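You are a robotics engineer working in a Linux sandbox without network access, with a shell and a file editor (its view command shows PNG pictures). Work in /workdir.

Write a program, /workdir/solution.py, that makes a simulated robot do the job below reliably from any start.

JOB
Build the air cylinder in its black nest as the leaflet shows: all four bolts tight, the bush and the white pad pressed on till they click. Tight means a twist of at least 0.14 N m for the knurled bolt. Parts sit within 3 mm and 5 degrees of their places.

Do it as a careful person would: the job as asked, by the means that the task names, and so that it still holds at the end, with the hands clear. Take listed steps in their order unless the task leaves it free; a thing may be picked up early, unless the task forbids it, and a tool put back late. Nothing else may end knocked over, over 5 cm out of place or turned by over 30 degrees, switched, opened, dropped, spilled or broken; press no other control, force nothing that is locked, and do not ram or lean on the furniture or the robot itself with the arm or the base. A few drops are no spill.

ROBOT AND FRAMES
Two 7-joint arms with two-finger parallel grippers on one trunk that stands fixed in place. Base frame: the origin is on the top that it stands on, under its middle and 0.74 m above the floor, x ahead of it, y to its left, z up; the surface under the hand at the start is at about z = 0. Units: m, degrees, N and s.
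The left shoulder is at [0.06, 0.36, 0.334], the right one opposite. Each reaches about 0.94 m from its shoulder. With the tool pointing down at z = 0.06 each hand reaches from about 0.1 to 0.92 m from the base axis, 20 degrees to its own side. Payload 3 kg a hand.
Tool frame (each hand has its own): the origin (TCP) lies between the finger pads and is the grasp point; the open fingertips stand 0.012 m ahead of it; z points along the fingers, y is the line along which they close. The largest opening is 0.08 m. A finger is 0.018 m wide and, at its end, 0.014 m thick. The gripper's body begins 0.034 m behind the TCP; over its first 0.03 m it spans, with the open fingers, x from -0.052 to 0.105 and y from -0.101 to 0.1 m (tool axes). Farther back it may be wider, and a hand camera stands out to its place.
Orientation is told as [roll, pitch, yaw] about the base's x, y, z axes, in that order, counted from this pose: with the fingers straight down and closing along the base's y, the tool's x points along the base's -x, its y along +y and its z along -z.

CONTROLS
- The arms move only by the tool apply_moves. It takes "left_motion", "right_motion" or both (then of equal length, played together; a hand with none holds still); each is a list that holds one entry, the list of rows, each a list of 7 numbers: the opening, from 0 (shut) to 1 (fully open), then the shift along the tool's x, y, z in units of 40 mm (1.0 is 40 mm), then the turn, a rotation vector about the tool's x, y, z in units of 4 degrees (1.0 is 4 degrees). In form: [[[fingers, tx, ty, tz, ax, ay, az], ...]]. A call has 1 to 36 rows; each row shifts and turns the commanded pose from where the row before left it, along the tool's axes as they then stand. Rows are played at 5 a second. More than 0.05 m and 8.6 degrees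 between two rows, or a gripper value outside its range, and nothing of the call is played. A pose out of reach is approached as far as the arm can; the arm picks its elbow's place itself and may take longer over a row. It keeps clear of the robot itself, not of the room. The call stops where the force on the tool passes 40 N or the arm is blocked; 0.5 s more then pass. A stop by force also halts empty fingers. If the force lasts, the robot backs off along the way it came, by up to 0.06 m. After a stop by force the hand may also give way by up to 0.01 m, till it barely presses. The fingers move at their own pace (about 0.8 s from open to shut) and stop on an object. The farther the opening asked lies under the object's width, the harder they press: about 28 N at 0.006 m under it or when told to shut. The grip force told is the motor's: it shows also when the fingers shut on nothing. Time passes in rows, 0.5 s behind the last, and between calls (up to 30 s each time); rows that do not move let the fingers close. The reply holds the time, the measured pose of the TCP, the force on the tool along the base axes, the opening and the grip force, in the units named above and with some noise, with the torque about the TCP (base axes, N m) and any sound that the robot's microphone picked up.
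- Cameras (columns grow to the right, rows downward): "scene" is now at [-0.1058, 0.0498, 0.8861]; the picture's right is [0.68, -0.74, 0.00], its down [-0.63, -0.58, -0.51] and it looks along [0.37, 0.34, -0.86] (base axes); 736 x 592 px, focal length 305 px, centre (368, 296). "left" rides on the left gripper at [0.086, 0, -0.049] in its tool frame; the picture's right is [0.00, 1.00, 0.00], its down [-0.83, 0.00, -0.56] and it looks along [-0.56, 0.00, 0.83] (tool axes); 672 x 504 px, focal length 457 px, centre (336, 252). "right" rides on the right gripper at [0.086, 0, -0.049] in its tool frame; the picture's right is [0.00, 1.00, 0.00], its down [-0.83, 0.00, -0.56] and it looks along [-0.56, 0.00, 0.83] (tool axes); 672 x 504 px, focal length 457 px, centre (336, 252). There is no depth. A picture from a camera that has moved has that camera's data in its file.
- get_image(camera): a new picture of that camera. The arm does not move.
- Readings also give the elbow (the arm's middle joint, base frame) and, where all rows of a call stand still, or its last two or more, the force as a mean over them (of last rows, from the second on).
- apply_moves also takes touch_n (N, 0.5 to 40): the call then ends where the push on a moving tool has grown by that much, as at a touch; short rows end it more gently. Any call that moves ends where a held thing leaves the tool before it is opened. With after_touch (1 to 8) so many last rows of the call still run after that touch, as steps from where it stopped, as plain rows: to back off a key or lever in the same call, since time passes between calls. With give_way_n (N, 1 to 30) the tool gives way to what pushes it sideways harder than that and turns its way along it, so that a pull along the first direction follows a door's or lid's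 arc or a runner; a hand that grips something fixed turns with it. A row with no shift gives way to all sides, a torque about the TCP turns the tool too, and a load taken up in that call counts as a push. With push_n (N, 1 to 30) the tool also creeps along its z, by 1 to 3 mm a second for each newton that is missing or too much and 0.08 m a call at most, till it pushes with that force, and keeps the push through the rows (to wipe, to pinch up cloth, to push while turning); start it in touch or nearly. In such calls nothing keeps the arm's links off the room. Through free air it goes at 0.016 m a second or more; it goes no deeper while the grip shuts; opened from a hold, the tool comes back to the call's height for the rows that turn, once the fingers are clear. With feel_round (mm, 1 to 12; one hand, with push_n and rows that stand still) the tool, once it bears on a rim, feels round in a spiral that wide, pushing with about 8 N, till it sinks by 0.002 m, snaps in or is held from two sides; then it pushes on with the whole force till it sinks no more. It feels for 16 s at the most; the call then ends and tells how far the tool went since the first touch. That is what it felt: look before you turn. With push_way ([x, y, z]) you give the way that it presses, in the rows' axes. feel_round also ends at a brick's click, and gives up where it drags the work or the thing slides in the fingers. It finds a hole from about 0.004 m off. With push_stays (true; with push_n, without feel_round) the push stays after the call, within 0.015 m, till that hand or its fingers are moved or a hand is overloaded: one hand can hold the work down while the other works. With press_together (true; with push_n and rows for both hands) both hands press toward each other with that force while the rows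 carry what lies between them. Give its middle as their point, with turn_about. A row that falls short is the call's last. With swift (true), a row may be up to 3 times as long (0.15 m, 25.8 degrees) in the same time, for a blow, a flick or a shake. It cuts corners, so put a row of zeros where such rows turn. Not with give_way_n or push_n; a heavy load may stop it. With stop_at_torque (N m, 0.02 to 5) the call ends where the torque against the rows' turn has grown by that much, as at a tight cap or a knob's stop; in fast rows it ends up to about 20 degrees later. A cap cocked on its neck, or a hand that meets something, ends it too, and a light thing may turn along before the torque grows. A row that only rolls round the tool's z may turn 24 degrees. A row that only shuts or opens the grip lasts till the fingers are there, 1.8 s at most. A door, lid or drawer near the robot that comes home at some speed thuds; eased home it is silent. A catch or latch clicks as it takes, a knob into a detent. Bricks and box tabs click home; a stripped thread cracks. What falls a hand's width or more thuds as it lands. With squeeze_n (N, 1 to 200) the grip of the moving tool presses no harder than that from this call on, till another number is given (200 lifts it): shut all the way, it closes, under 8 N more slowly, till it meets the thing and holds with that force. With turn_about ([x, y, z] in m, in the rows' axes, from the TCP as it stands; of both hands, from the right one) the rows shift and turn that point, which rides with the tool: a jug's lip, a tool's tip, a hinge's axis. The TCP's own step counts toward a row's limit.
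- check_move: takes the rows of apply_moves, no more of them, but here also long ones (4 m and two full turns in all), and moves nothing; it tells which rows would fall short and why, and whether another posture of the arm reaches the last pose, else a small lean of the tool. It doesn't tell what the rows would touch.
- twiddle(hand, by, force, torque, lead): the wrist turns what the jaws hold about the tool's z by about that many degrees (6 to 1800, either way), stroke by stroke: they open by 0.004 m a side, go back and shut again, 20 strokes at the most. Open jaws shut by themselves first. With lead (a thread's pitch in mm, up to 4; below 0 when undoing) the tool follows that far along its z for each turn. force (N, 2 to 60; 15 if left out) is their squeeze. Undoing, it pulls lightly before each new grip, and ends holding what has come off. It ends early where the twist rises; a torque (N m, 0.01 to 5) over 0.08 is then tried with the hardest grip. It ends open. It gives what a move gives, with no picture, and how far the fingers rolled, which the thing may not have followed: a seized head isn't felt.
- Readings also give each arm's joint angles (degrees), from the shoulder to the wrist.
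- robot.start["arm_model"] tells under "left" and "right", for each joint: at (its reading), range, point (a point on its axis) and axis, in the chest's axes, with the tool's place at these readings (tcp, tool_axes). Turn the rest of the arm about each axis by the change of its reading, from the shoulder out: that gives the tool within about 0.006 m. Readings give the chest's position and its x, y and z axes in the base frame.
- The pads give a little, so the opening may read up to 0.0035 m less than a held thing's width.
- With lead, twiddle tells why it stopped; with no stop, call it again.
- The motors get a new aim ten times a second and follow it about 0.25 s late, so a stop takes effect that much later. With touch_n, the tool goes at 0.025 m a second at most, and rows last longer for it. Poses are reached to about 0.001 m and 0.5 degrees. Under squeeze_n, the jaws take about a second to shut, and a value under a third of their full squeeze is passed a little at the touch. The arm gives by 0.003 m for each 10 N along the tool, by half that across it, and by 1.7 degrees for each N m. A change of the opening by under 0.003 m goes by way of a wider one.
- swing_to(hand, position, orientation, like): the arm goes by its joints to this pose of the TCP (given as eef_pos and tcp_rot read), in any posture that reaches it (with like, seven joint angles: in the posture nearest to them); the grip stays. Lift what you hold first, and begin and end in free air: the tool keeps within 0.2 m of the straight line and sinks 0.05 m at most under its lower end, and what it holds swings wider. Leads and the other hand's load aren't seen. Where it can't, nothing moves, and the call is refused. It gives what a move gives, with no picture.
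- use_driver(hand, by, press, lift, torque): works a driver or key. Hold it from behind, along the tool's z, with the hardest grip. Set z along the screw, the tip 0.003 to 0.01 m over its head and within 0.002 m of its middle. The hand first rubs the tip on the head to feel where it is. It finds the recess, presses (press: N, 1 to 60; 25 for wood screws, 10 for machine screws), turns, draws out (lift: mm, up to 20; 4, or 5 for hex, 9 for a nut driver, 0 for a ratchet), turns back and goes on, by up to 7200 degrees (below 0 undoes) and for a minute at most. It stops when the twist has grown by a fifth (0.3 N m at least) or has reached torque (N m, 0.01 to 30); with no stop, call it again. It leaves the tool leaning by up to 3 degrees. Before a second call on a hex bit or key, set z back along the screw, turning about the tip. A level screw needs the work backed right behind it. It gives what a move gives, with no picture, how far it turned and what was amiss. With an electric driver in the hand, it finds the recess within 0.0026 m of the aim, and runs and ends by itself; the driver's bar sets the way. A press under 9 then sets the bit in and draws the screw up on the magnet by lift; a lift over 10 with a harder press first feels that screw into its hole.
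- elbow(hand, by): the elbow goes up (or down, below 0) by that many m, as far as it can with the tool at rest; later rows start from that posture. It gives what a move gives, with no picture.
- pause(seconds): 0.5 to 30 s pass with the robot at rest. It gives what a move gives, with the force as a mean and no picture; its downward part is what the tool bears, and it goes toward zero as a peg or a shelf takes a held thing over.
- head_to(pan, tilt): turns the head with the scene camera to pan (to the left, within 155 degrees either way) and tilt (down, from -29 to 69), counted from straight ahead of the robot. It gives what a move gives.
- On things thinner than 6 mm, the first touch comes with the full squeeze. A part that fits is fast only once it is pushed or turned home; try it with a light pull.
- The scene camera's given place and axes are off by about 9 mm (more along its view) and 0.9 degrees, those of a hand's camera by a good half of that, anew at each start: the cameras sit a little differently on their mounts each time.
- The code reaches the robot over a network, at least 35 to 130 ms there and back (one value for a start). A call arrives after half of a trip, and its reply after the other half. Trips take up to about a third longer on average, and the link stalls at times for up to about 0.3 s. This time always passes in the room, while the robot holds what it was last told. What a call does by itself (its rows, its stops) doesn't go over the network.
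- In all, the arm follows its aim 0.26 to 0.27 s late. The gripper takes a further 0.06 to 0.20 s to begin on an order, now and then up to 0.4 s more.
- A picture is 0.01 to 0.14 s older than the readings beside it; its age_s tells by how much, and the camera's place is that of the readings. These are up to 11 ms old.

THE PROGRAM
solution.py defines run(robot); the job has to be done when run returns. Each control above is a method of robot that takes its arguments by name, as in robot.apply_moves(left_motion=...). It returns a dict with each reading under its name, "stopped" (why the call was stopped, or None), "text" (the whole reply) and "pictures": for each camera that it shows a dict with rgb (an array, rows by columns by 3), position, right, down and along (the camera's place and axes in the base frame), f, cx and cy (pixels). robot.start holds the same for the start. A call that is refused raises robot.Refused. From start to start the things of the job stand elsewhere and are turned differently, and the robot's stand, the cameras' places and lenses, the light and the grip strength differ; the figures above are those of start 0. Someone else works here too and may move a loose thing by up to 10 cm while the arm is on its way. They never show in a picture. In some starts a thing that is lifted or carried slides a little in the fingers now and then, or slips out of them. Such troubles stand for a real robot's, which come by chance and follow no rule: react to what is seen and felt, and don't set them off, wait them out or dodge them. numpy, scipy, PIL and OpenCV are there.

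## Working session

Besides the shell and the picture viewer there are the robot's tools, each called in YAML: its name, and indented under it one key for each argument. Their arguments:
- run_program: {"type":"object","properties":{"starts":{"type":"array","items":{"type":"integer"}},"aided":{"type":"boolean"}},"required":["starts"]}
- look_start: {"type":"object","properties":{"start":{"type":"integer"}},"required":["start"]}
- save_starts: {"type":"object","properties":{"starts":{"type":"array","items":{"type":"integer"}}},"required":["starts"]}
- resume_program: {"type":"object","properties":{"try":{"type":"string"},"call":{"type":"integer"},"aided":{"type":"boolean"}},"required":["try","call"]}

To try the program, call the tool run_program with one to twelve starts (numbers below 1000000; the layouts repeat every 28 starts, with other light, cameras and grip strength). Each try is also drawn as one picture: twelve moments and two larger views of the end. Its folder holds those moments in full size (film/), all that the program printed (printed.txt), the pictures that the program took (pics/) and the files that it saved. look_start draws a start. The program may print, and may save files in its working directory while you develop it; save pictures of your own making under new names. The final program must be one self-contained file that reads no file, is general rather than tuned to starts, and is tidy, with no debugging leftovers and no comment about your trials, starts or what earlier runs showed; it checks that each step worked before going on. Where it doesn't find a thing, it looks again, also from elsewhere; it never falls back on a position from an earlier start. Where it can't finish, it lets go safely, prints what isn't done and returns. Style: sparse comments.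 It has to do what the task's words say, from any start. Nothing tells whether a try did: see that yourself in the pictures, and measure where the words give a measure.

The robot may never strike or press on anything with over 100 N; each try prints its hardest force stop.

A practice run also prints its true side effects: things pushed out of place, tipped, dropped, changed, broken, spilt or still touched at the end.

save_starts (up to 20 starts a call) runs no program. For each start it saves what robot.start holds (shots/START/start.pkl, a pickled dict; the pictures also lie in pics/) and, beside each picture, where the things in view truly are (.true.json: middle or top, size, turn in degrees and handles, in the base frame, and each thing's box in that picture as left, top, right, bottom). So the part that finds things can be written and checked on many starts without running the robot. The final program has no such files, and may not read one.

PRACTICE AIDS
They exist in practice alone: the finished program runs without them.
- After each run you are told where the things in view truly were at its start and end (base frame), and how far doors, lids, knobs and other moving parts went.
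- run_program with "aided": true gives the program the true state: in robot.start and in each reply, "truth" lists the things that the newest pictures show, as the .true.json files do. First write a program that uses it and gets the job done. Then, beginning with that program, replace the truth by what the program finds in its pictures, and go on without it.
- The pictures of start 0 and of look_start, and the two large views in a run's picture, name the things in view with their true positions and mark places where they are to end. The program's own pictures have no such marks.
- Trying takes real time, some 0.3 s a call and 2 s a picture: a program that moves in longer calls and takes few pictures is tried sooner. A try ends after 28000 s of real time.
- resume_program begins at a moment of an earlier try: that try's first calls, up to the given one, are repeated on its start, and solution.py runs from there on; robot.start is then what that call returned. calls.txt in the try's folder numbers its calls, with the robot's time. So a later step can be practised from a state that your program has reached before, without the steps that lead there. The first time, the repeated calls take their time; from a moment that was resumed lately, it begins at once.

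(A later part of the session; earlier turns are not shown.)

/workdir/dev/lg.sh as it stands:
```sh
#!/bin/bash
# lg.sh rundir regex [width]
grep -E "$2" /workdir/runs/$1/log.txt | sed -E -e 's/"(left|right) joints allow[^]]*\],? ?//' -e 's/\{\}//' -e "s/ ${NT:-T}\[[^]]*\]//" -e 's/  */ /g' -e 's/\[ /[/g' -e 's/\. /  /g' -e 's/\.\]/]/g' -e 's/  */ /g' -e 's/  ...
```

run_program:
  starts: [288,289,290,291,292,293,294,295,296,297,298,299]

```text
start 288: the program ran to its end; ended at 1755 s after 1144 calls; force stops 0; side effects: none; picture: runs/033_start288/film.png
truly, at the start (base frame, m): rear head middle [0.268, 0.312, 0.012], turned 72.0 degrees; cylinder barrel middle [0.356, 0.334, 0.035], turned 64.0 degrees; piston middle [0.388, 0.434, 0.056], turned 70.0 degrees; magnet ring middle [0.324, 0.478, 0.005], turned 142.0 degrees; return spring middle [0.186, 0.128, 0.02], turned -78.0 degrees; front head middle [0.095, 0.112, 0.011], turned -150.0 degrees; wiper ring middle [0.189, 0.194, 0.005], turned 72.0 degrees; guide bush middle [0.342, -0.067, 0.011], turned 174.0 degrees; clamp pad middle [0.422, 0.173, 0.011], turned 143.0 degrees; knurled bolt middle [0.399, 0.12, 0.067], turned 102.0 degrees; knurled bolt middle [0.408, 0.075, 0.067], turned 102.0 degrees; knurled bolt middle [0.418, 0.031, 0.067], turned 102.0 degrees; knurled bolt middle [0.429, -0.013, 0.067], turned 102.0 degrees; leaflet middle [0.574, 0.287, 0.133], turned -88.0 degrees; bolt block middle [0.413, 0.053, 0.028], turned -78.0 degrees
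truly, at the end (base frame, m): rear head middle [0.322, 0.215, 0.02], turned -90.0 degrees; cylinder barrel middle [0.33, 0.215, 0.061], turned 79.0 degrees; piston middle [0.33, 0.215, 0.088], turned 55.0 degrees; magnet ring middle [0.33, 0.216, 0.051], turned 133.0 degrees; return spring middle [0.331, 0.219, 0.075], turned -146.0 degrees; front head middle [0.33, 0.215, 0.101], turned -90.0 degrees; wiper ring middle [0.33, 0.215, 0.126], turned 33.0 degrees; clamp pad middle [0.33, 0.215, 0.143], turned -180.0 degrees; knurled bolt middle [0.308, 0.236, 0.079], turned 65.0 degrees; knurled bolt middle [0.351, 0.236, 0.079], turned 67.0 degrees; knurled bolt middle [0.308, 0.193, 0.079], turned 35.0 degrees; knurled bolt middle [0.351, 0.193, 0.079], turned 123.0 degrees
the magnet ring is no longer where it was

start 289: the program ran to its end; ended at 1537 s after 1011 calls; force stops 0; side effects: none; picture: runs/033_start289/film.png
truly, at the start (base frame, m): rear head middle [0.29, 0.391, 0.012], turned -115.0 degrees; cushion ring middle [0.234, 0.228, 0.005], turned 32.0 degrees; cylinder barrel middle [0.279, 0.15, 0.035], turned 96.0 degrees; piston middle [0.428, 0.217, 0.056], turned -28.0 degrees; magnet ring middle [0.462, 0.292, 0.005], turned -173.0 degrees; front head middle [0.088, 0.222, 0.011], turned -13.0 degrees; wiper ring middle [0.441, 0.352, 0.005], turned -144.0 degrees; guide bush middle [0.161, 0.045, 0.011], turned 82.0 degrees; clamp pad middle [0.209, 0.103, 0.011], turned -103.0 degrees; knurled bolt middle [0.41, 0.156, 0.067], turned 86.0 degrees; knurled bolt middle [0.406, 0.11, 0.067], turned 86.0 degrees; knurled bolt middle [0.403, 0.066, 0.067], turned 86.0 degrees; knurled bolt middle [0.402, 0.02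, 0.067], turned 86.0 degrees; bolt block middle [0.405, 0.088, 0.028], turned -94.0 degrees; spark guard middle [0.36, -0.107, 0.029], turned -86.0 degrees; leaflet middle [0.594, 0.305, 0.133], turned -90.0 degrees
truly, at the end (base frame, m): rear head middle [0.322, 0.265, 0.02], turned -91.0 degrees; cylinder barrel middle [0.33, 0.265, 0.061], turned 45.0 degrees; piston middle [0.33, 0.265, 0.088], turned -21.0 degrees; front head middle [0.33, 0.265, 0.101], turned -1.0 degrees; wiper ring middle [0.33, 0.265, 0.126], turned -144.0 degrees; guide bush middle [0.33, 0.265, 0.111], turned -151.0 degrees; clamp pad middle [0.33, 0.265, 0.143], turned -163.0 degrees; knurled bolt middle [0.309, 0.287, 0.079], turned 77.0 degrees; knurled bolt middle [0.352, 0.286, 0.079], turned 34.0 degrees; knurled bolt middle [0.351, 0.243, 0.079], turned 91.0 degrees; knurled bolt middle [0.308, 0.244, 0.079], turned 63.0 degrees

start 290: the program ran to its end; ended at 1714 s after 1126 calls; force stops 0; side effects: none; picture: runs/033_start290/film.png
truly, at the start (base frame, m): rear head middle [0.197, 0.219, 0.012], turned 118.0 degrees; cylinder barrel middle [0.294, 0.435, 0.035], turned -91.0 degrees; piston middle [0.445, 0.258, 0.056], turned 46.0 degrees; return spring middle [0.392, 0.413, 0.02], turned -155.0 degrees; front head middle [0.308, 0.17, 0.011], turned 100.0 degrees; wiper ring middle [0.083, 0.08, 0.005], turned 38.0 degrees; guide bush middle [0.159, 0.099, 0.011], turned -163.0 degrees; clamp pad middle [0.24, 0.126, 0.011], turned -27.0 degrees; knurled bolt middle [0.409, 0.131, 0.067], turned 88.0 degrees; knurled bolt middle [0.407, 0.085, 0.067], turned 88.0 degrees; knurled bolt middle [0.406, 0.04, 0.067], turned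 88.0 degrees; knurled bolt middle [0.405, -0.005, 0.067], turned 88.0 degrees; bolt block middle [0.407, 0.063, 0.028], turned -92.0 degrees; leaflet middle [0.594, 0.305, 0.133], turned -90.0 degrees; spark guard middle [0.36, -0.107, 0.029], turned -86.0 degrees; end stop middle [0.3, -0.125, 0.018], turned 90.0 degrees
truly, at the end (base frame, m): rear head middle [0.323, 0.265, 0.02], turned -90.0 degrees; cylinder barrel middle [0.33, 0.265, 0.061], turned 169.0 degrees; piston middle [0.33, 0.265, 0.088], turned 91.0 degrees; magnet ring middle [0.33, 0.265, 0.051], turned 7.0 degrees; return spring middle [0.33, 0.269, 0.075], turned -168.0 degrees; front head middle [0.33, 0.265, 0.101], turned 0.0 degrees; clamp pad middle [0.33, 0.265, 0.143], turned -43.0 degrees; knurled bolt middle [0.352, 0.244, 0.079], turned 141.0 degrees; knurled bolt middle [0.352, 0.287, 0.079], turned 17.0 degrees; knurled bolt middle [0.309, 0.244, 0.079], turned -9.0 degrees; knurled bolt middle [0.309, 0.287, 0.079], turned 94.0 degrees
the barrel is no longer where it was
the bolt 3 is not seen in its place

start 291: the program ran to its end; ended at 1979 s after 1298 calls; force stops 0; side effects: none; picture: runs/033_start291/film.png
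truly, at the start (base frame, m): rear head middle [0.333, 0.558, 0.012], turned 102.0 degrees; magnet ring middle [0.347, 0.466, 0.005], turned -10.0 degrees; return spring middle [0.373, 0.265, 0.02], turned -52.0 degrees; front head middle [0.427, 0.487, 0.011], turned -101.0 degrees; wiper ring middle [0.164, 0.265, 0.005], turned -148.0 degrees; guide bush middle [0.432, 0.172, 0.011], turned -97.0 degrees; clamp pad middle [0.417, 0.09, 0.011], turned 15.0 degrees; knurled bolt middle [0.273, 0.229, 0.067], turned 86.0 degrees; knurled bolt middle [0.269, 0.184, 0.067], turned 86.0 degrees; knurled bolt middle [0.266, 0.139, 0.067], turned 86.0 degrees; knurled bolt middle [0.264, 0.093, 0.067], turned 86.0 degrees; leaflet middle [0.577, 0.38, 0.133], turned -90.0 degrees; spark guard middle [0.36, -0.007, 0.029], turned -86.0 degrees; end stop middle [0.3, -0.025, 0.018], turned 90.0 degrees; leaflet middle [0.584, -0.31, 0.133], turned -90.0 degrees; bolt block middle [0.268, 0.161, 0.028], turned -94.0 degrees
truly, at the end (base frame, m): rear head middle [0.323, 0.365, 0.02], turned -90.0 degrees; cylinder barrel middle [0.331, 0.365, 0.061], turned 39.0 degrees; piston middle [0.331, 0.365, 0.088], turned -109.0 degrees; front head middle [0.331, 0.365, 0.101], turned 90.0 degrees; wiper ring middle [0.33, 0.365, 0.126], turned 177.0 degrees; guide bush middle [0.331, 0.365, 0.111], turned -82.0 degrees; clamp pad middle [0.331, 0.365, 0.143], turned -46.0 degrees; knurled bolt middle [0.309, 0.344, 0.079], turned 17.0 degrees; knurled bolt middle [0.352, 0.387, 0.079], turned 31.0 degrees; knurled bolt middle [0.352, 0.344, 0.079], turned 50.0 degrees; knurled bolt middle [0.309, 0.387, 0.079], turned 98.0 degrees
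the fingers did not get the magnet ring
the bolt 1 is not seen in its place

start 292: the program ran to its end; ended at 2460 s after 1567 calls; force stops 0; side effects: none; picture: runs/033_start292/film.png
truly, at the start (base frame, m): rear head middle [0.263, 0.52, 0.012], turned 167.0 degrees; cylinder barrel middle [0.434, 0.371, 0.035], turned -13.0 degrees; piston middle [0.15, 0.21, 0.056], turned 122.0 degrees; magnet ring middle [0.227, 0.355, 0.005], turned 12.0 degrees; return spring middle [0.435, 0.53, 0.02], turned -118.0 degrees; front head middle [0.215, 0.017, 0.011], turned -132.0 degrees; wiper ring middle [0.451, 0.217, 0.005], turned -177.0 degrees; guide bush middle [0.36, 0.38, 0.011], turned 117.0 degrees; clamp pad middle [0.277, 0.172, 0.011], turned 59.0 degrees; knurled bolt middle [0.335, 0.147, 0.067], turned 110.0 degrees; knurled bolt middle [0.35, 0.104, 0.067], turned 110.0 degrees; knurled bolt middle [0.366, 0.061, 0.067], turned 110.0 degrees; knurled bolt middle [0.382, 0.019, 0.067], turned 110.0 degrees; leaflet middle [0.593, 0.318, 0.133], turned -91.0 degrees; bolt block middle [0.358, 0.083, 0.028], turned -70.0 degrees; spark guard middle [0.36, -0.107, 0.029], turned -86.0 degrees
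truly, at the end (base frame, m): rear head middle [0.323, 0.265, 0.02], turned -90.0 degrees; cylinder barrel middle [0.33, 0.265, 0.061], turned -131.0 degrees; piston middle [0.33, 0.265, 0.088], turned 78.0 degrees; magnet ring middle [0.33, 0.265, 0.051], turned -85.0 degrees; return spring middle [0.333, 0.268, 0.075], turned -4.0 degrees; front head middle [0.33, 0.265, 0.101], turned 180.0 degrees; wiper ring middle [0.33, 0.265, 0.126], turned -95.0 degrees; guide bush middle [0.33, 0.265, 0.111], turned -33.0 degrees; clamp pad middle [0.33, 0.265, 0.143], turned -61.0 degrees; knurled bolt middle [0.309, 0.244, 0.079], turned -125.0 degrees; knurled bolt middle [0.352, 0.287, 0.079], turned 18.0 degrees; knurled bolt middle [0.352, 0.244, 0.079], turned 84.0 degrees; knurled bolt middle [0.309, 0.287, 0.079], turned 114.0 degrees

start 293: the program ran to its end; ended at 1550 s after 1025 calls; force stops 0; side effects: none; picture: runs/033_start293/film.png
truly, at the start (base frame, m): rear head middle [0.42, 0.372, 0.012], turned -94.0 degrees; cushion ring middle [0.155, 0.228, 0.005], turned -127.0 degrees; cylinder barrel middle [0.32, 0.471, 0.035], turned 124.0 degrees; piston middle [0.243, 0.378, 0.056], turned -177.0 degrees; return spring middle [0.243, 0.514, 0.02], turned -161.0 degrees; front head middle [0.284, 0.083, 0.011], turned 133.0 degrees; wiper ring middle [0.196, 0.158, 0.005], turned 173.0 degrees; guide bush middle [0.367, -0.045, 0.011], turned -108.0 degrees; clamp pad middle [0.152, 0.141, 0.011], turned -141.0 degrees; knurled bolt middle [0.382, 0.151, 0.067], turned 112.0 degrees; knurled bolt middle [0.399, 0.109, 0.067], turned 112.0 degrees; knurled bolt middle [0.416, 0.067, 0.067], turned 112.0 degrees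; knurled bolt middle [0.434, 0.025, 0.067], turned 112.0 degrees; leaflet middle [0.593, 0.278, 0.133], turned -90.0 degrees; bolt block middle [0.408, 0.088, 0.028], turned -68.0 degrees; spark guard middle [0.36, -0.107, 0.029], turned -86.0 degrees
truly, at the end (base frame, m): rear head middle [0.322, 0.265, 0.02], turned -90.0 degrees; cylinder barrel middle [0.33, 0.265, 0.061], turned 94.0 degrees; piston middle [0.33, 0.265, 0.088], turned 71.0 degrees; magnet ring middle [0.33, 0.266, 0.051], turned 81.0 degrees; return spring middle [0.332, 0.268, 0.075], turned -106.0 degrees; front head middle [0.33, 0.265, 0.101], turned -90.0 degrees; wiper ring middle [0.33, 0.265, 0.126], turned 35.0 degrees; clamp pad middle [0.33, 0.265, 0.143], turned 16.0 degrees; knurled bolt middle [0.352, 0.244, 0.079], turned 0.0 degrees; knurled bolt middle [0.351, 0.287, 0.079], turned 35.0 degrees; knurled bolt middle [0.309, 0.243, 0.079], turned 42.0 degrees; knurled bolt middle [0.308, 0.286, 0.079], turned 179.0 degrees

start 294: the program ran to its end; ended at 1683 s after 1063 calls; force stops 0; side effects: none; picture: runs/033_start294/film.png
truly, at the start (base frame, m): rear head middle [0.418, 0.525, 0.012], turned -49.0 degrees; cushion ring middle [0.462, 0.275, 0.005], turned 15.0 degrees; cylinder barrel middle [0.226, 0.11, 0.035], turned 149.0 degrees; piston middle [0.428, 0.423, 0.056], turned -142.0 degrees; magnet ring middle [0.173, 0.336, 0.005], turned 93.0 degrees; return spring middle [0.371, 0.404, 0.02], turned 38.0 degrees; front head middle [0.167, 0.227, 0.011], turned -172.0 degrees; wiper ring middle [0.375, 0.354, 0.005], turned 20.0 degrees; guide bush middle [0.299, 0.393, 0.011], turned 140.0 degrees; clamp pad middle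 [0.445, -0.042, 0.011], turned 147.0 degrees; knurled bolt middle [0.45, 0.169, 0.067], turned 81.0 degrees; knurled bolt middle [0.443, 0.124, 0.067], turned 81.0 degrees; knurled bolt middle [0.436, 0.079, 0.067], turned 81.0 degrees; knurled bolt middle [0.43, 0.034, 0.067], turned 81.0 degrees; bolt block middle [0.439, 0.101, 0.028], turned -99.0 degrees; leaflet middle [0.596, 0.306, 0.133], turned -90.0 degrees
truly, at the end (base frame, m): rear head middle [0.322, 0.265, 0.02], turned -90.0 degrees; cylinder barrel middle [0.33, 0.266, 0.061], turned 98.0 degrees; piston middle [0.33, 0.265, 0.088], turned 107.0 degrees; magnet ring middle [0.33, 0.266, 0.051], turned 81.0 degrees; return spring middle [0.329, 0.269, 0.075], turned -98.0 degrees; front head middle [0.33, 0.265, 0.101], turned 180.0 degrees; wiper ring middle [0.33, 0.265, 0.126], turned -107.0 degrees; guide bush middle [0.33, 0.265, 0.111], turned -83.0 degrees; clamp pad middle [0.33, 0.265, 0.143], turned 56.0 degrees; knurled bolt middle [0.351, 0.287, 0.079], turned -144.0 degrees; knurled bolt middle [0.308, 0.287, 0.079], turned 103.0 degrees; knurled bolt middle [0.351, 0.244, 0.079], turned 98.0 degrees; knurled bolt middle [0.308, 0.244, 0.079], turned 16.0 degrees

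start 295: the program ran to its end; ended at 850 s after 590 calls; force stops 0; side effects: none; picture: runs/033_start295/film.png
truly, at the start (base frame, m): rear head middle [0.44, 0.39, 0.012], turned -107.0 degrees; cushion ring middle [0.336, 0.559, 0.005], turned -158.0 degrees; cylinder barrel middle [0.241, 0.258, 0.035], turned -52.0 degrees; piston middle [0.393, 0.594, 0.056], turned -109.0 degrees; front head middle [0.262, 0.583, 0.011], turned 177.0 degrees; guide bush middle [0.54, 0.146, 0.011], turned -90.0 degrees; clamp pad middle [0.248, 0.183, 0.011], turned 59.0 degrees; knurled bolt middle [0.443, 0.267, 0.067], turned 90.0 degrees; knurled bolt middle [0.443, 0.221, 0.067], turned 90.0 degrees; knurled bolt middle [0.443, 0.176, 0.067], turned 90.0 degrees; knurled bolt middle [0.445, 0.13, 0.067], turned 90.0 degrees; leaflet middle [0.597, 0.405, 0.133], turned -90.0 degrees; bolt block middle [0.443, 0.198, 0.028], turned -90.0 degrees; spark guard middle [0.36, -0.007, 0.029], turned -86.0 degrees; leaflet middle [0.584, -0.31, 0.133], turned -90.0 degrees; end stop middle [0.3, -0.025, 0.018], turned 90.0 degrees
truly, at the end (base frame, m): rear head middle [0.322, 0.366, 0.02], turned -90.0 degrees; cylinder barrel middle [0.33, 0.366, 0.061], turned 151.0 degrees; piston middle [0.376, 0.6, 0.011], turned 145.0 degrees; magnet ring middle [0.204, 0.356, 0.005], turned 178.0 degrees; front head middle [0.262, 0.583, 0.011], turned 177.0 degrees; guide bush middle [0.54, 0.146, 0.011], turned -90.0 degrees; clamp pad middle [0.248, 0.183, 0.011], turned 59.0 degrees; knurled bolt middle [0.443, 0.267, 0.067], turned 90.0 degrees; knurled bolt middle [0.443, 0.221, 0.067], turned 90.0 degrees; knurled bolt middle [0.443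, 0.176, 0.067], turned 90.0 degrees; knurled bolt middle [0.445, 0.13, 0.067], turned 90.0 degrees
the piston has left the fingers
no arm gets at the piston
no arm gets at the piston
the piston is nowhere to be seen
Not done, as the piston is nowhere to be seen: piston, magnet ring, spring, front head, bush, bolt 1, bolt 2, bolt 3, bolt 4, wiper ring, pad

start 296: the program ran to its end; ended at 1271 s after 797 calls; force stops 0; side effects: none; picture: runs/033_start296/film.png
truly, at the start (base frame, m): rear head middle [0.389, 0.438, 0.012], turned 176.0 degrees; piston middle [0.446, 0.261, 0.056], turned -64.0 degrees; return spring middle [0.287, 0.397, 0.02], turned 100.0 degrees; front head middle [0.128, 0.041, 0.011], turned 1.0 degrees; wiper ring middle [0.51, 0.062, 0.005], turned 11.0 degrees; guide bush middle [0.291, 0.121, 0.011], turned -143.0 degrees; clamp pad middle [0.452, 0.002, 0.011], turned 1.0 degrees; knurled bolt middle [0.422, 0.187, 0.067], turned 79.0 degrees; knurled bolt middle [0.412, 0.142, 0.067], turned 79.0 degrees; knurled bolt middle [0.404, 0.098, 0.067], turned 79.0 degrees; knurled bolt middle [0.396, 0.053, 0.067], turned 79.0 degrees; leaflet middle [0.591, 0.307, 0.133], turned -92.0 degrees; bolt block middle [0.408, 0.12, 0.028], turned -101.0 degrees; spark guard middle [0.36, -0.107, 0.029], turned -86.0 degrees
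truly, at the end (base frame, m): rear head middle [0.322, 0.265, 0.02], turned -90.0 degrees; cylinder barrel middle [0.33, 0.265, 0.061], turned 123.0 degrees; piston middle [0.33, 0.265, 0.088], turned 132.0 degrees; magnet ring middle [0.33, 0.266, 0.051], turned 130.0 degrees; return spring middle [0.33, 0.264, 0.075], turned 25.0 degrees; front head middle [0.33, 0.265, 0.101], turned 89.0 degrees; wiper ring middle [0.51, 0.062, 0.005], turned 11.0 degrees; guide bush middle [0.33, 0.265, 0.111], turned -144.0 degrees; clamp pad middle [0.452, 0.002, 0.011], turned 1.0 degrees; knurled bolt middle [0.458, 0.232, 0.006], turned -121.0 degrees; knurled bolt middle [0.308, 0.244, 0.085], turned 41.0 degrees; knurled bolt middle [0.351, 0.286, 0.085], turned 56.0 degrees; knurled bolt middle [0.351, 0.243, 0.085], turned 170.0 degrees
the bolt has left the fingers
the front head has slid in the fingers
the bolt has left the fingers
no arm gets at the bolt
no arm gets at the bolt
no arm gets at the bolt
Not done, as no arm gets at the bolt: bolt 4, wiper ring, pad

start 297: the program ran to its end; ended at 1634 s after 1084 calls; force stops 0; side effects: none; picture: runs/033_start297/film.png
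truly, at the start (base frame, m): rear head middle [0.257, 0.528, 0.012], turned -141.0 degrees; cylinder barrel middle [0.24, 0.181, 0.035], turned 31.0 degrees; piston middle [0.23, 0.294, 0.056], turned 161.0 degrees; magnet ring middle [0.364, 0.374, 0.005], turned -76.0 degrees; front head middle [0.129, 0.174, 0.011], turned 79.0 degrees; wiper ring middle [0.261, 0.035, 0.005], turned -174.0 degrees; guide bush middle [0.229, 0.085, 0.011], turned 135.0 degrees; clamp pad middle [0.232, 0.24, 0.011], turned -43.0 degrees; knurled bolt middle [0.428, 0.252, 0.067], turned 76.0 degrees; knurled bolt middle [0.416, 0.207, 0.067], turned 76.0 degrees; knurled bolt middle [0.405, 0.163, 0.067], turned 76.0 degrees; knurled bolt middle [0.395, 0.119, 0.067], turned 76.0 degrees; leaflet middle [0.581, 0.281, 0.133], turned -92.0 degrees; bolt block middle [0.41, 0.185, 0.028], turned -104.0 degrees; spark guard middle [0.36, -0.107, 0.029], turned -86.0 degrees; end stop middle [0.3, -0.125, 0.018], turned 90.0 degrees
truly, at the end (base frame, m): rear head middle [0.322, 0.265, 0.02], turned -90.0 degrees; cushion ring middle [0.33, 0.265, 0.027], turned 61.0 degrees; cylinder barrel middle [0.33, 0.265, 0.061], turned -34.0 degrees; front head middle [0.33, 0.265, 0.101], turned 0.0 degrees; wiper ring middle [0.33, 0.265, 0.126], turned 57.0 degrees; guide bush middle [0.33, 0.265, 0.111], turned 74.0 degrees; clamp pad middle [0.33, 0.266, 0.143], turned -43.0 degrees; knurled bolt middle [0.308, 0.287, 0.079], turned -29.0 degrees; knurled bolt middle [0.351, 0.244, 0.079], turned 48.0 degrees; knurled bolt middle [0.308, 0.244, 0.079], turned 45.0 degrees; knurled bolt middle [0.351, 0.287, 0.079], turned -10.0 degrees
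the cushion ring has left the fingers
the cushion ring is not seen in its place
the cushion ring is not seen in its place

start 298: the program ran to its end; ended at 1679 s after 1094 calls; force stops 0; side effects: none; picture: runs/033_start298/film.png
truly, at the start (base frame, m): rear head middle [0.405, 0.521, 0.012], turned 68.0 degrees; cylinder barrel middle [0.231, 0.208, 0.035], turned -136.0 degrees; piston middle [0.433, 0.263, 0.056], turned 178.0 degrees; magnet ring middle [0.291, 0.415, 0.005], turned 130.0 degrees; return spring middle [0.322, 0.519, 0.02], turned -166.0 degrees; front head middle [0.143, 0.212, 0.011], turned -66.0 degrees; wiper ring middle [0.2, 0.035, 0.005], turned 33.0 degrees; guide bush middle [0.198, 0.111, 0.011], turned 80.0 degrees; clamp pad middle [0.535, 0.049, 0.011], turned 164.0 degrees; knurled bolt middle [0.348, 0.174, 0.067], turned 83.0 degrees; knurled bolt middle [0.342, 0.128, 0.067], turned 83.0 degrees; knurled bolt middle [0.336, 0.084, 0.067], turned 83.0 degrees; knurled bolt middle [0.332, 0.038, 0.067], turned 83.0 degrees; leaflet middle [0.579, 0.357, 0.133], turned -86.0 degrees; bolt block middle [0.339, 0.106, 0.028], turned -97.0 degrees; spark guard middle [0.36, -0.057, 0.029], turned -86.0 degrees
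truly, at the end (base frame, m): rear head middle [0.322, 0.315, 0.02], turned -89.0 degrees; cylinder barrel middle [0.33, 0.315, 0.061], turned -147.0 degrees; piston middle [0.33, 0.315, 0.088], turned -175.0 degrees; magnet ring middle [0.329, 0.316, 0.051], turned -64.0 degrees; return spring middle [0.33, 0.319, 0.075], turned -172.0 degrees; front head middle [0.33, 0.315, 0.101], turned -90.0 degrees; clamp pad middle [0.33, 0.315, 0.143], turned 142.0 degrees; knurled bolt middle [0.351, 0.294, 0.079], turned 126.0 degrees; knurled bolt middle [0.308, 0.293, 0.079], turned 178.0 degrees; knurled bolt middle [0.351, 0.337, 0.079], turned 47.0 degrees; knurled bolt middle [0.308, 0.336, 0.079], turned -29.0 degrees

start 299: the program ran to its end; ended at 3280 s after 2043 calls; force stops 1, the hardest at 47 N; side effects: none; picture: runs/033_start299/film.png
truly, at the start (base frame, m): cushion ring middle [0.19, 0.176, 0.005], turned -66.0 degrees; cylinder barrel middle [0.337, 0.358, 0.035], turned 15.0 degrees; piston middle [0.169, 0.257, 0.056], turned -166.0 degrees; magnet ring middle [0.284, 0.513, 0.005], turned 66.0 degrees; return spring middle [0.315, 0.458, 0.02], turned 117.0 degrees; front head middle [0.396, 0.064, 0.011], turned 83.0 degrees; wiper ring middle [0.091, 0.122, 0.005], turned 169.0 degrees; guide bush middle [0.369, 0.209, 0.011], turned 120.0 degrees; clamp pad middle [0.129, 0.182, 0.011], turned -35.0 degrees; knurled bolt middle [0.301, 0.135, 0.067], turned 96.0 degrees; knurled bolt middle [0.306, 0.089, 0.067], turned 96.0 degrees; knurled bolt middle [0.311, 0.044, 0.067], turned 96.0 degrees; knurled bolt middle [0.317, -0.001, 0.067], turned 96.0 degrees; leaflet middle [0.534, -0.41, 0.133],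 turned -90.0 degrees; thumb nut middle [0.305, -0.498, 0.01], turned 90.0 degrees; thumb nut middle [0.305, -0.56, 0.01], turned 90.0 degrees
truly, at the end (base frame, m): rear head middle [0.272, 0.265, 0.02], turned -89.0 degrees; cylinder barrel middle [0.28, 0.265, 0.061], turned -138.0 degrees; piston middle [0.28, 0.265, 0.088], turned 165.0 degrees; front head middle [0.28, 0.265, 0.101], turned 0.0 degrees; wiper ring middle [0.28, 0.265, 0.126], turned -18.0 degrees; guide bush middle [0.28, 0.265, 0.111], turned 143.0 degrees; clamp pad middle [0.28, 0.265, 0.143], turned -124.0 degrees; knurled bolt middle [0.259, 0.243, 0.079], turned -112.0 degrees; knurled bolt middle [0.301, 0.287, 0.079], turned -138.0 degrees; knurled bolt middle [0.258, 0.286, 0.079], turned 119.0 degrees; knurled bolt middle [0.302, 0.244, 0.079], turned 89.0 degrees
the barrel is no longer where it was
the bush has left the fingers
the bolt has left the fingers
the fingers did not get the bush
```

```bash
cd /workdir; cat dev/stuck.py; cat /tmp/t1.py; cat dev/chain.py; dev/lg.sh 033_start295 "SEARCHED|TROUBLE|>> " 220 | tail -20; dev/lg.sh 033_start296 "SEARCHED|TROUBLE|>> " 220 | tail -24
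```

```text
exec(open('/workdir/dev/chain.py').read())
def covcase(kind,k,seed,i):
    states=sorted(glob.glob(f'/workdir/runs/02[6-9]_*/state{k}.pkl'))
    rng=np.random.default_rng(seed*1000+i); f=states[rng.integers(len(states))]; job=job_of(pickle.load(open(f,'rb')))
    old=[t for t in job.loose if t.kind==kind][0]; job.loose.remove(old); nest=job.built['nest']; room=job.base.including(ARM_FEET+blocks_of(job.others()))
    while True:
        p=resting(kind,old.at+(nest.at-old.at)*rng.uniform()+rng.normal(0,.07,3),rng.uniform(0,360),rng.choice(TILTS.get(kind,(90,))))
        if room.gap(p.balls()[:,:3],0)>0: break
    job.loose.append(p); return job,STEPS[k],p
CASES=[lambda:case('031_start275'),lambda:case('029_start239')]+[partial(covcase,'bolt',11,s,i) for s,i in ((1,13),(1,16),(1,24),(2,12),(2,13),(2,20))]
exec(open('/workdir/dev/stuck.py').read())
for k,c in list(enumerate(CASES))[int(sys.argv[1])::2]:
    print(k,end=' '); chain(*c())
exec(open('/workdir/dev/dry.py').read().split('class Out')[0])
TILTS={'rear head':(90,180),'front head':(90,180),'bush':(71,71,180),'pad':(90,180),'piston':(96,),'bolt':(86.8,)}
def job_of(d):
    f=Fake(); job=Job(f); b=d['base']; job.base=Room(b[0],b[1],tuple(Thing(*l) for l in b[2]),clutter=np.float32(b[3])); job.built={k:Thing(*t) for k,t in d['built'].items()}
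    for k,l in d['lists'].items(): setattr(job,k,[Thing(*t) for t in l])
    job.lost=[]; return job
def searches(run):
    f=open(f'/workdir/runs/{run}/rec.pkl','rb'); S=[]
    while True:
        try: a=pickle.load(f)
        except Exception: return S
        if a[0]=='search': S.append(a)
def chain(job,step,part):
    t0=time.time(); f=job.arms['left'].robot
    for _ in range(5):
        if step.kind=='bolt': job.fixtures+=[t for t in job.loose if t.kind=='bolt' and t is not part]; job.loose=[t for t in job.loose if t not in job.fixtures]
        st=replace(step,release=112) if step.kind=='bush' and part.is_fallen else step
        try: m=job.plan(st)
        except Trouble: print('NONE',end=' '); break
        if not m.put: print('PINCH' if m.take.grip.opening else 'DRAW',(m.take.site.slide[:2]*1000).round(),end=' '); m.take.site.thing.at+=m.take.site.slide; m.take.site.thing.at[2]-=m.take.site.thing.floor; continue
        if any(m.put.site.slide): print('RAKE',(m.put.site.slide[:2]*1000).round(),end=' '); part.at+=m.put.site.slide; continue
        lean=lambda s: round(np.degrees(np.arcsin(s.axes[2,0])))
        final=m.put.site.thing.at[2]==st.release*MM; sp=m.put.grip.held.carried(m.put.at,m.put.axes)
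        print(f"[{m.take.site.thing.kind[:4]} {m.take.hand[0]}{'E'*int(abs(m.take.grip.held.axis[1])>.7)}{'A'*(m.take.grip is not m.put.grip)} {lean(m.take)}>{lean(m.put)} t{sp.tilt:.0f} c{m.take.cost:.0f}/{m.put.cost:.0f}]",end=' ')
        arm=job.arms[m.take.hand]
        try: job.swing(arm.hand,m.take.posture)
        except Trouble: print('NOPATH1',end=' '); arm.readings.update(f.rep(arm.hand,m.take.posture))
        job.loose.remove(m.take.site.thing); arm.held=m.put.grip.held
        try: job.swing(arm.hand,m.put.posture)
        except Trouble: print('NOPATH2',end=' '); arm.readings.update(f.rep(arm.hand,m.put.posture))
        arm.held=None
        if final: print('OK',end=' '); break
        job.loose.append(resting(sp.kind,sp.middle,sp.yaw,0 if sp.tilt<40 else TILTS.get(sp.kind,(90,))[0] if sp.tilt<130 else 180))
        if m.take.site.thing is part: part=job.loose[-1]
    print('cpu %.0f'%(time.time()-t0),flush=True)
def case(run,k=-1):
    a=searches(run)[k]; job=job_of(a[7]); p=Thing(*a[4]); job.loose.append(p); return job,next(s for s in STEPS if s.name==a[6]),p
>> put cushion ring stance cushion ring right rise 38 [329.9 365.3 45.6] [0 0 30] q[69 60 1 61 -1 59 40] cost 0.2 held [0 0 12]
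>> press cushion ring
>> confirm cushion ring 
>> take stance barrel right rise 70 [240.6 257.5 60] [0 0 -172.5] q[45 36 32 105 -25 46 -98] cost 0.7 held [0 0 25]
>> put barrel stance barrel right rise 41 [330 365.3 86] [0 0 30] q[69 56 1 62 -1 62 40] cost 0.2 held [0 0 25]
>> confirm barrel 
>> take stance piston left rise 70 [393.2 593.8 102.1] [0 30 -52.5] q[-25 -3 -1 149 -41 48 -47] cost 1.7 held [-23.1 0 40]
>> put piston stance piston left rise 99 [330.3 365.9 134.1] [-0 30 -7.5] q[1 -22 0 155 -3 77 -5] cost 1.2 held [-23.1 0 40]
!! TROUBLE in put the piston has left the fingers
>> recover piston [383.9 498.2 104.3] yaw -26.2 lean [-0.2 -0.1] piston
>> search piston [383.9 498.2 104.3] yaw -26.2 lean [-0.2 -0.1] piston
>> SEARCHED piston [53.5 438.2 0.4] yaw -1.9 lean [21.6 -0.7] tilt 22 middle [74.6 437.5 52.3] from [383.7 498.1 160.3] None [360, 363, 367, 371, 375, 379, 383, 387, 393, 398, 402]
>> recover piston [53.5 438.2 0.4] yaw -1.9 lean [21.6 -0.7] piston
>> search piston [53.5 438.2 0.4] yaw -1.9 lean [21.6 -0.7] piston
>> SEARCHED piston [23 435.1 93.3] yaw 8.2 lean [24.4 3.5] tilt 155 middle [46.8 438.5 42.8] from [74.6 437.5 52.3] None [406, 419, 433, 437, 452]
>> recover piston [23 435.1 93.3] yaw 8.2 lean [24.4 3.5] piston
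>> search piston [23 435.1 93.3] yaw 8.2 lean [24.4 3.5] piston
!! TROUBLE in search the piston is nowhere to be seen
>> SEARCHED None None from [46.8 438.5 42.8] None [455, 470, 473, 477, 480, 484, 487, 492, 495, 499, 516, 528, 533, 538, 542, 545, 550, 556, 561, 565, 572, 578, 581, 585]
!! TROUBLE in recover the piston is nowhere to be seen
>> line_up front head [330.6 266.4 90] yaw -0.3
>> take stance bolt right rise 70 [404 97.8 126] [0 0 52.5] q[51 14 2 122 -1 44 1] cost 0.2 held [0 0 59]
>> put bolt 1 stance bolt right rise 155 [352.2 287.8 144] [0 0 22.5] q[66 31 -1 79 0 70 43] cost 0.2 held [0 0 59]
>> find_hole 
>> confirm bolt 1 
>> take stance bolt right rise 70 [396.7 52.6 126] [0 0 52.5] q[53 8 -2 130 0 42 -2] cost 0.2 held [0 0 59]
!! TROUBLE in take the bolt has left the fingers
>> recover bolt [396.6 51.7 72.4] yaw 52.5 lean [-0 0] bolt 2
>> search bolt [396.6 51.7 72.4] yaw 52.5 lean [-0 0] bolt 2
>> SEARCHED bolt [394.5 53.9 6.1] yaw -63.0 tilt 0 middle [394.5 53.9 67.1] from [396.6 51.7 133.4] None [665, 670, 674]
>> take stance bolt right rise 70 [412.7 141.9 126] [0 0 60] q[55 20 0 112 -0 47 -5] cost 0.1 held [0 0 59]
>> put bolt 2 stance bolt right rise 157 [308.7 245.1 144] [0 0 22.5] q[65 20 3 96 -1 64 46] cost 0.2 held [0 0 59]
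>> find_hole 
>> confirm bolt 2 
>> take stance bolt right rise 70 [394.5 53.9 126.1] [0 0 4.5] q[55 8 -4 130 1 42 46] cost 0.2 held [0 0 59]
>> put bolt 3 stance bolt right rise 157 [351.8 244.4 144] [0 0 90] q[65 23 -1 92 0 65 -26] cost 0.2 held [0 0 59]
>> find_hole 
>> confirm bolt 3 
>> recover bolt [470.3 291.7 2.9] yaw -101.2 lean [-11.1 -56.1] bolt 4
>> search bolt [470.3 291.7 2.9] yaw -101.2 lean [-11.1 -56.1] bolt 4
>> SEARCHED bolt [470.1 291.7 2.9] yaw -101.3 lean [-11.2 -56.1] tilt 87 middle [458.2 232 6.3] from [458.5 232 6.3] None [747, 750, 754, 758, 761, 765]
>> recover bolt [470.1 291.7 2.9] yaw -101.3 lean [-11.2 -56.1] bolt 4
>> search bolt [470.1 291.7 2.9] yaw -101.3 lean [-11.2 -56.1] bolt 4
>> SEARCHED bolt [470 291.9 2.9] yaw -101.2 lean [-11.1 -56.1] tilt 87 middle [458.2 232.1 6.3] from [458.2 232 6.3] None [768, 772, 776, 780, 783, 787]
```

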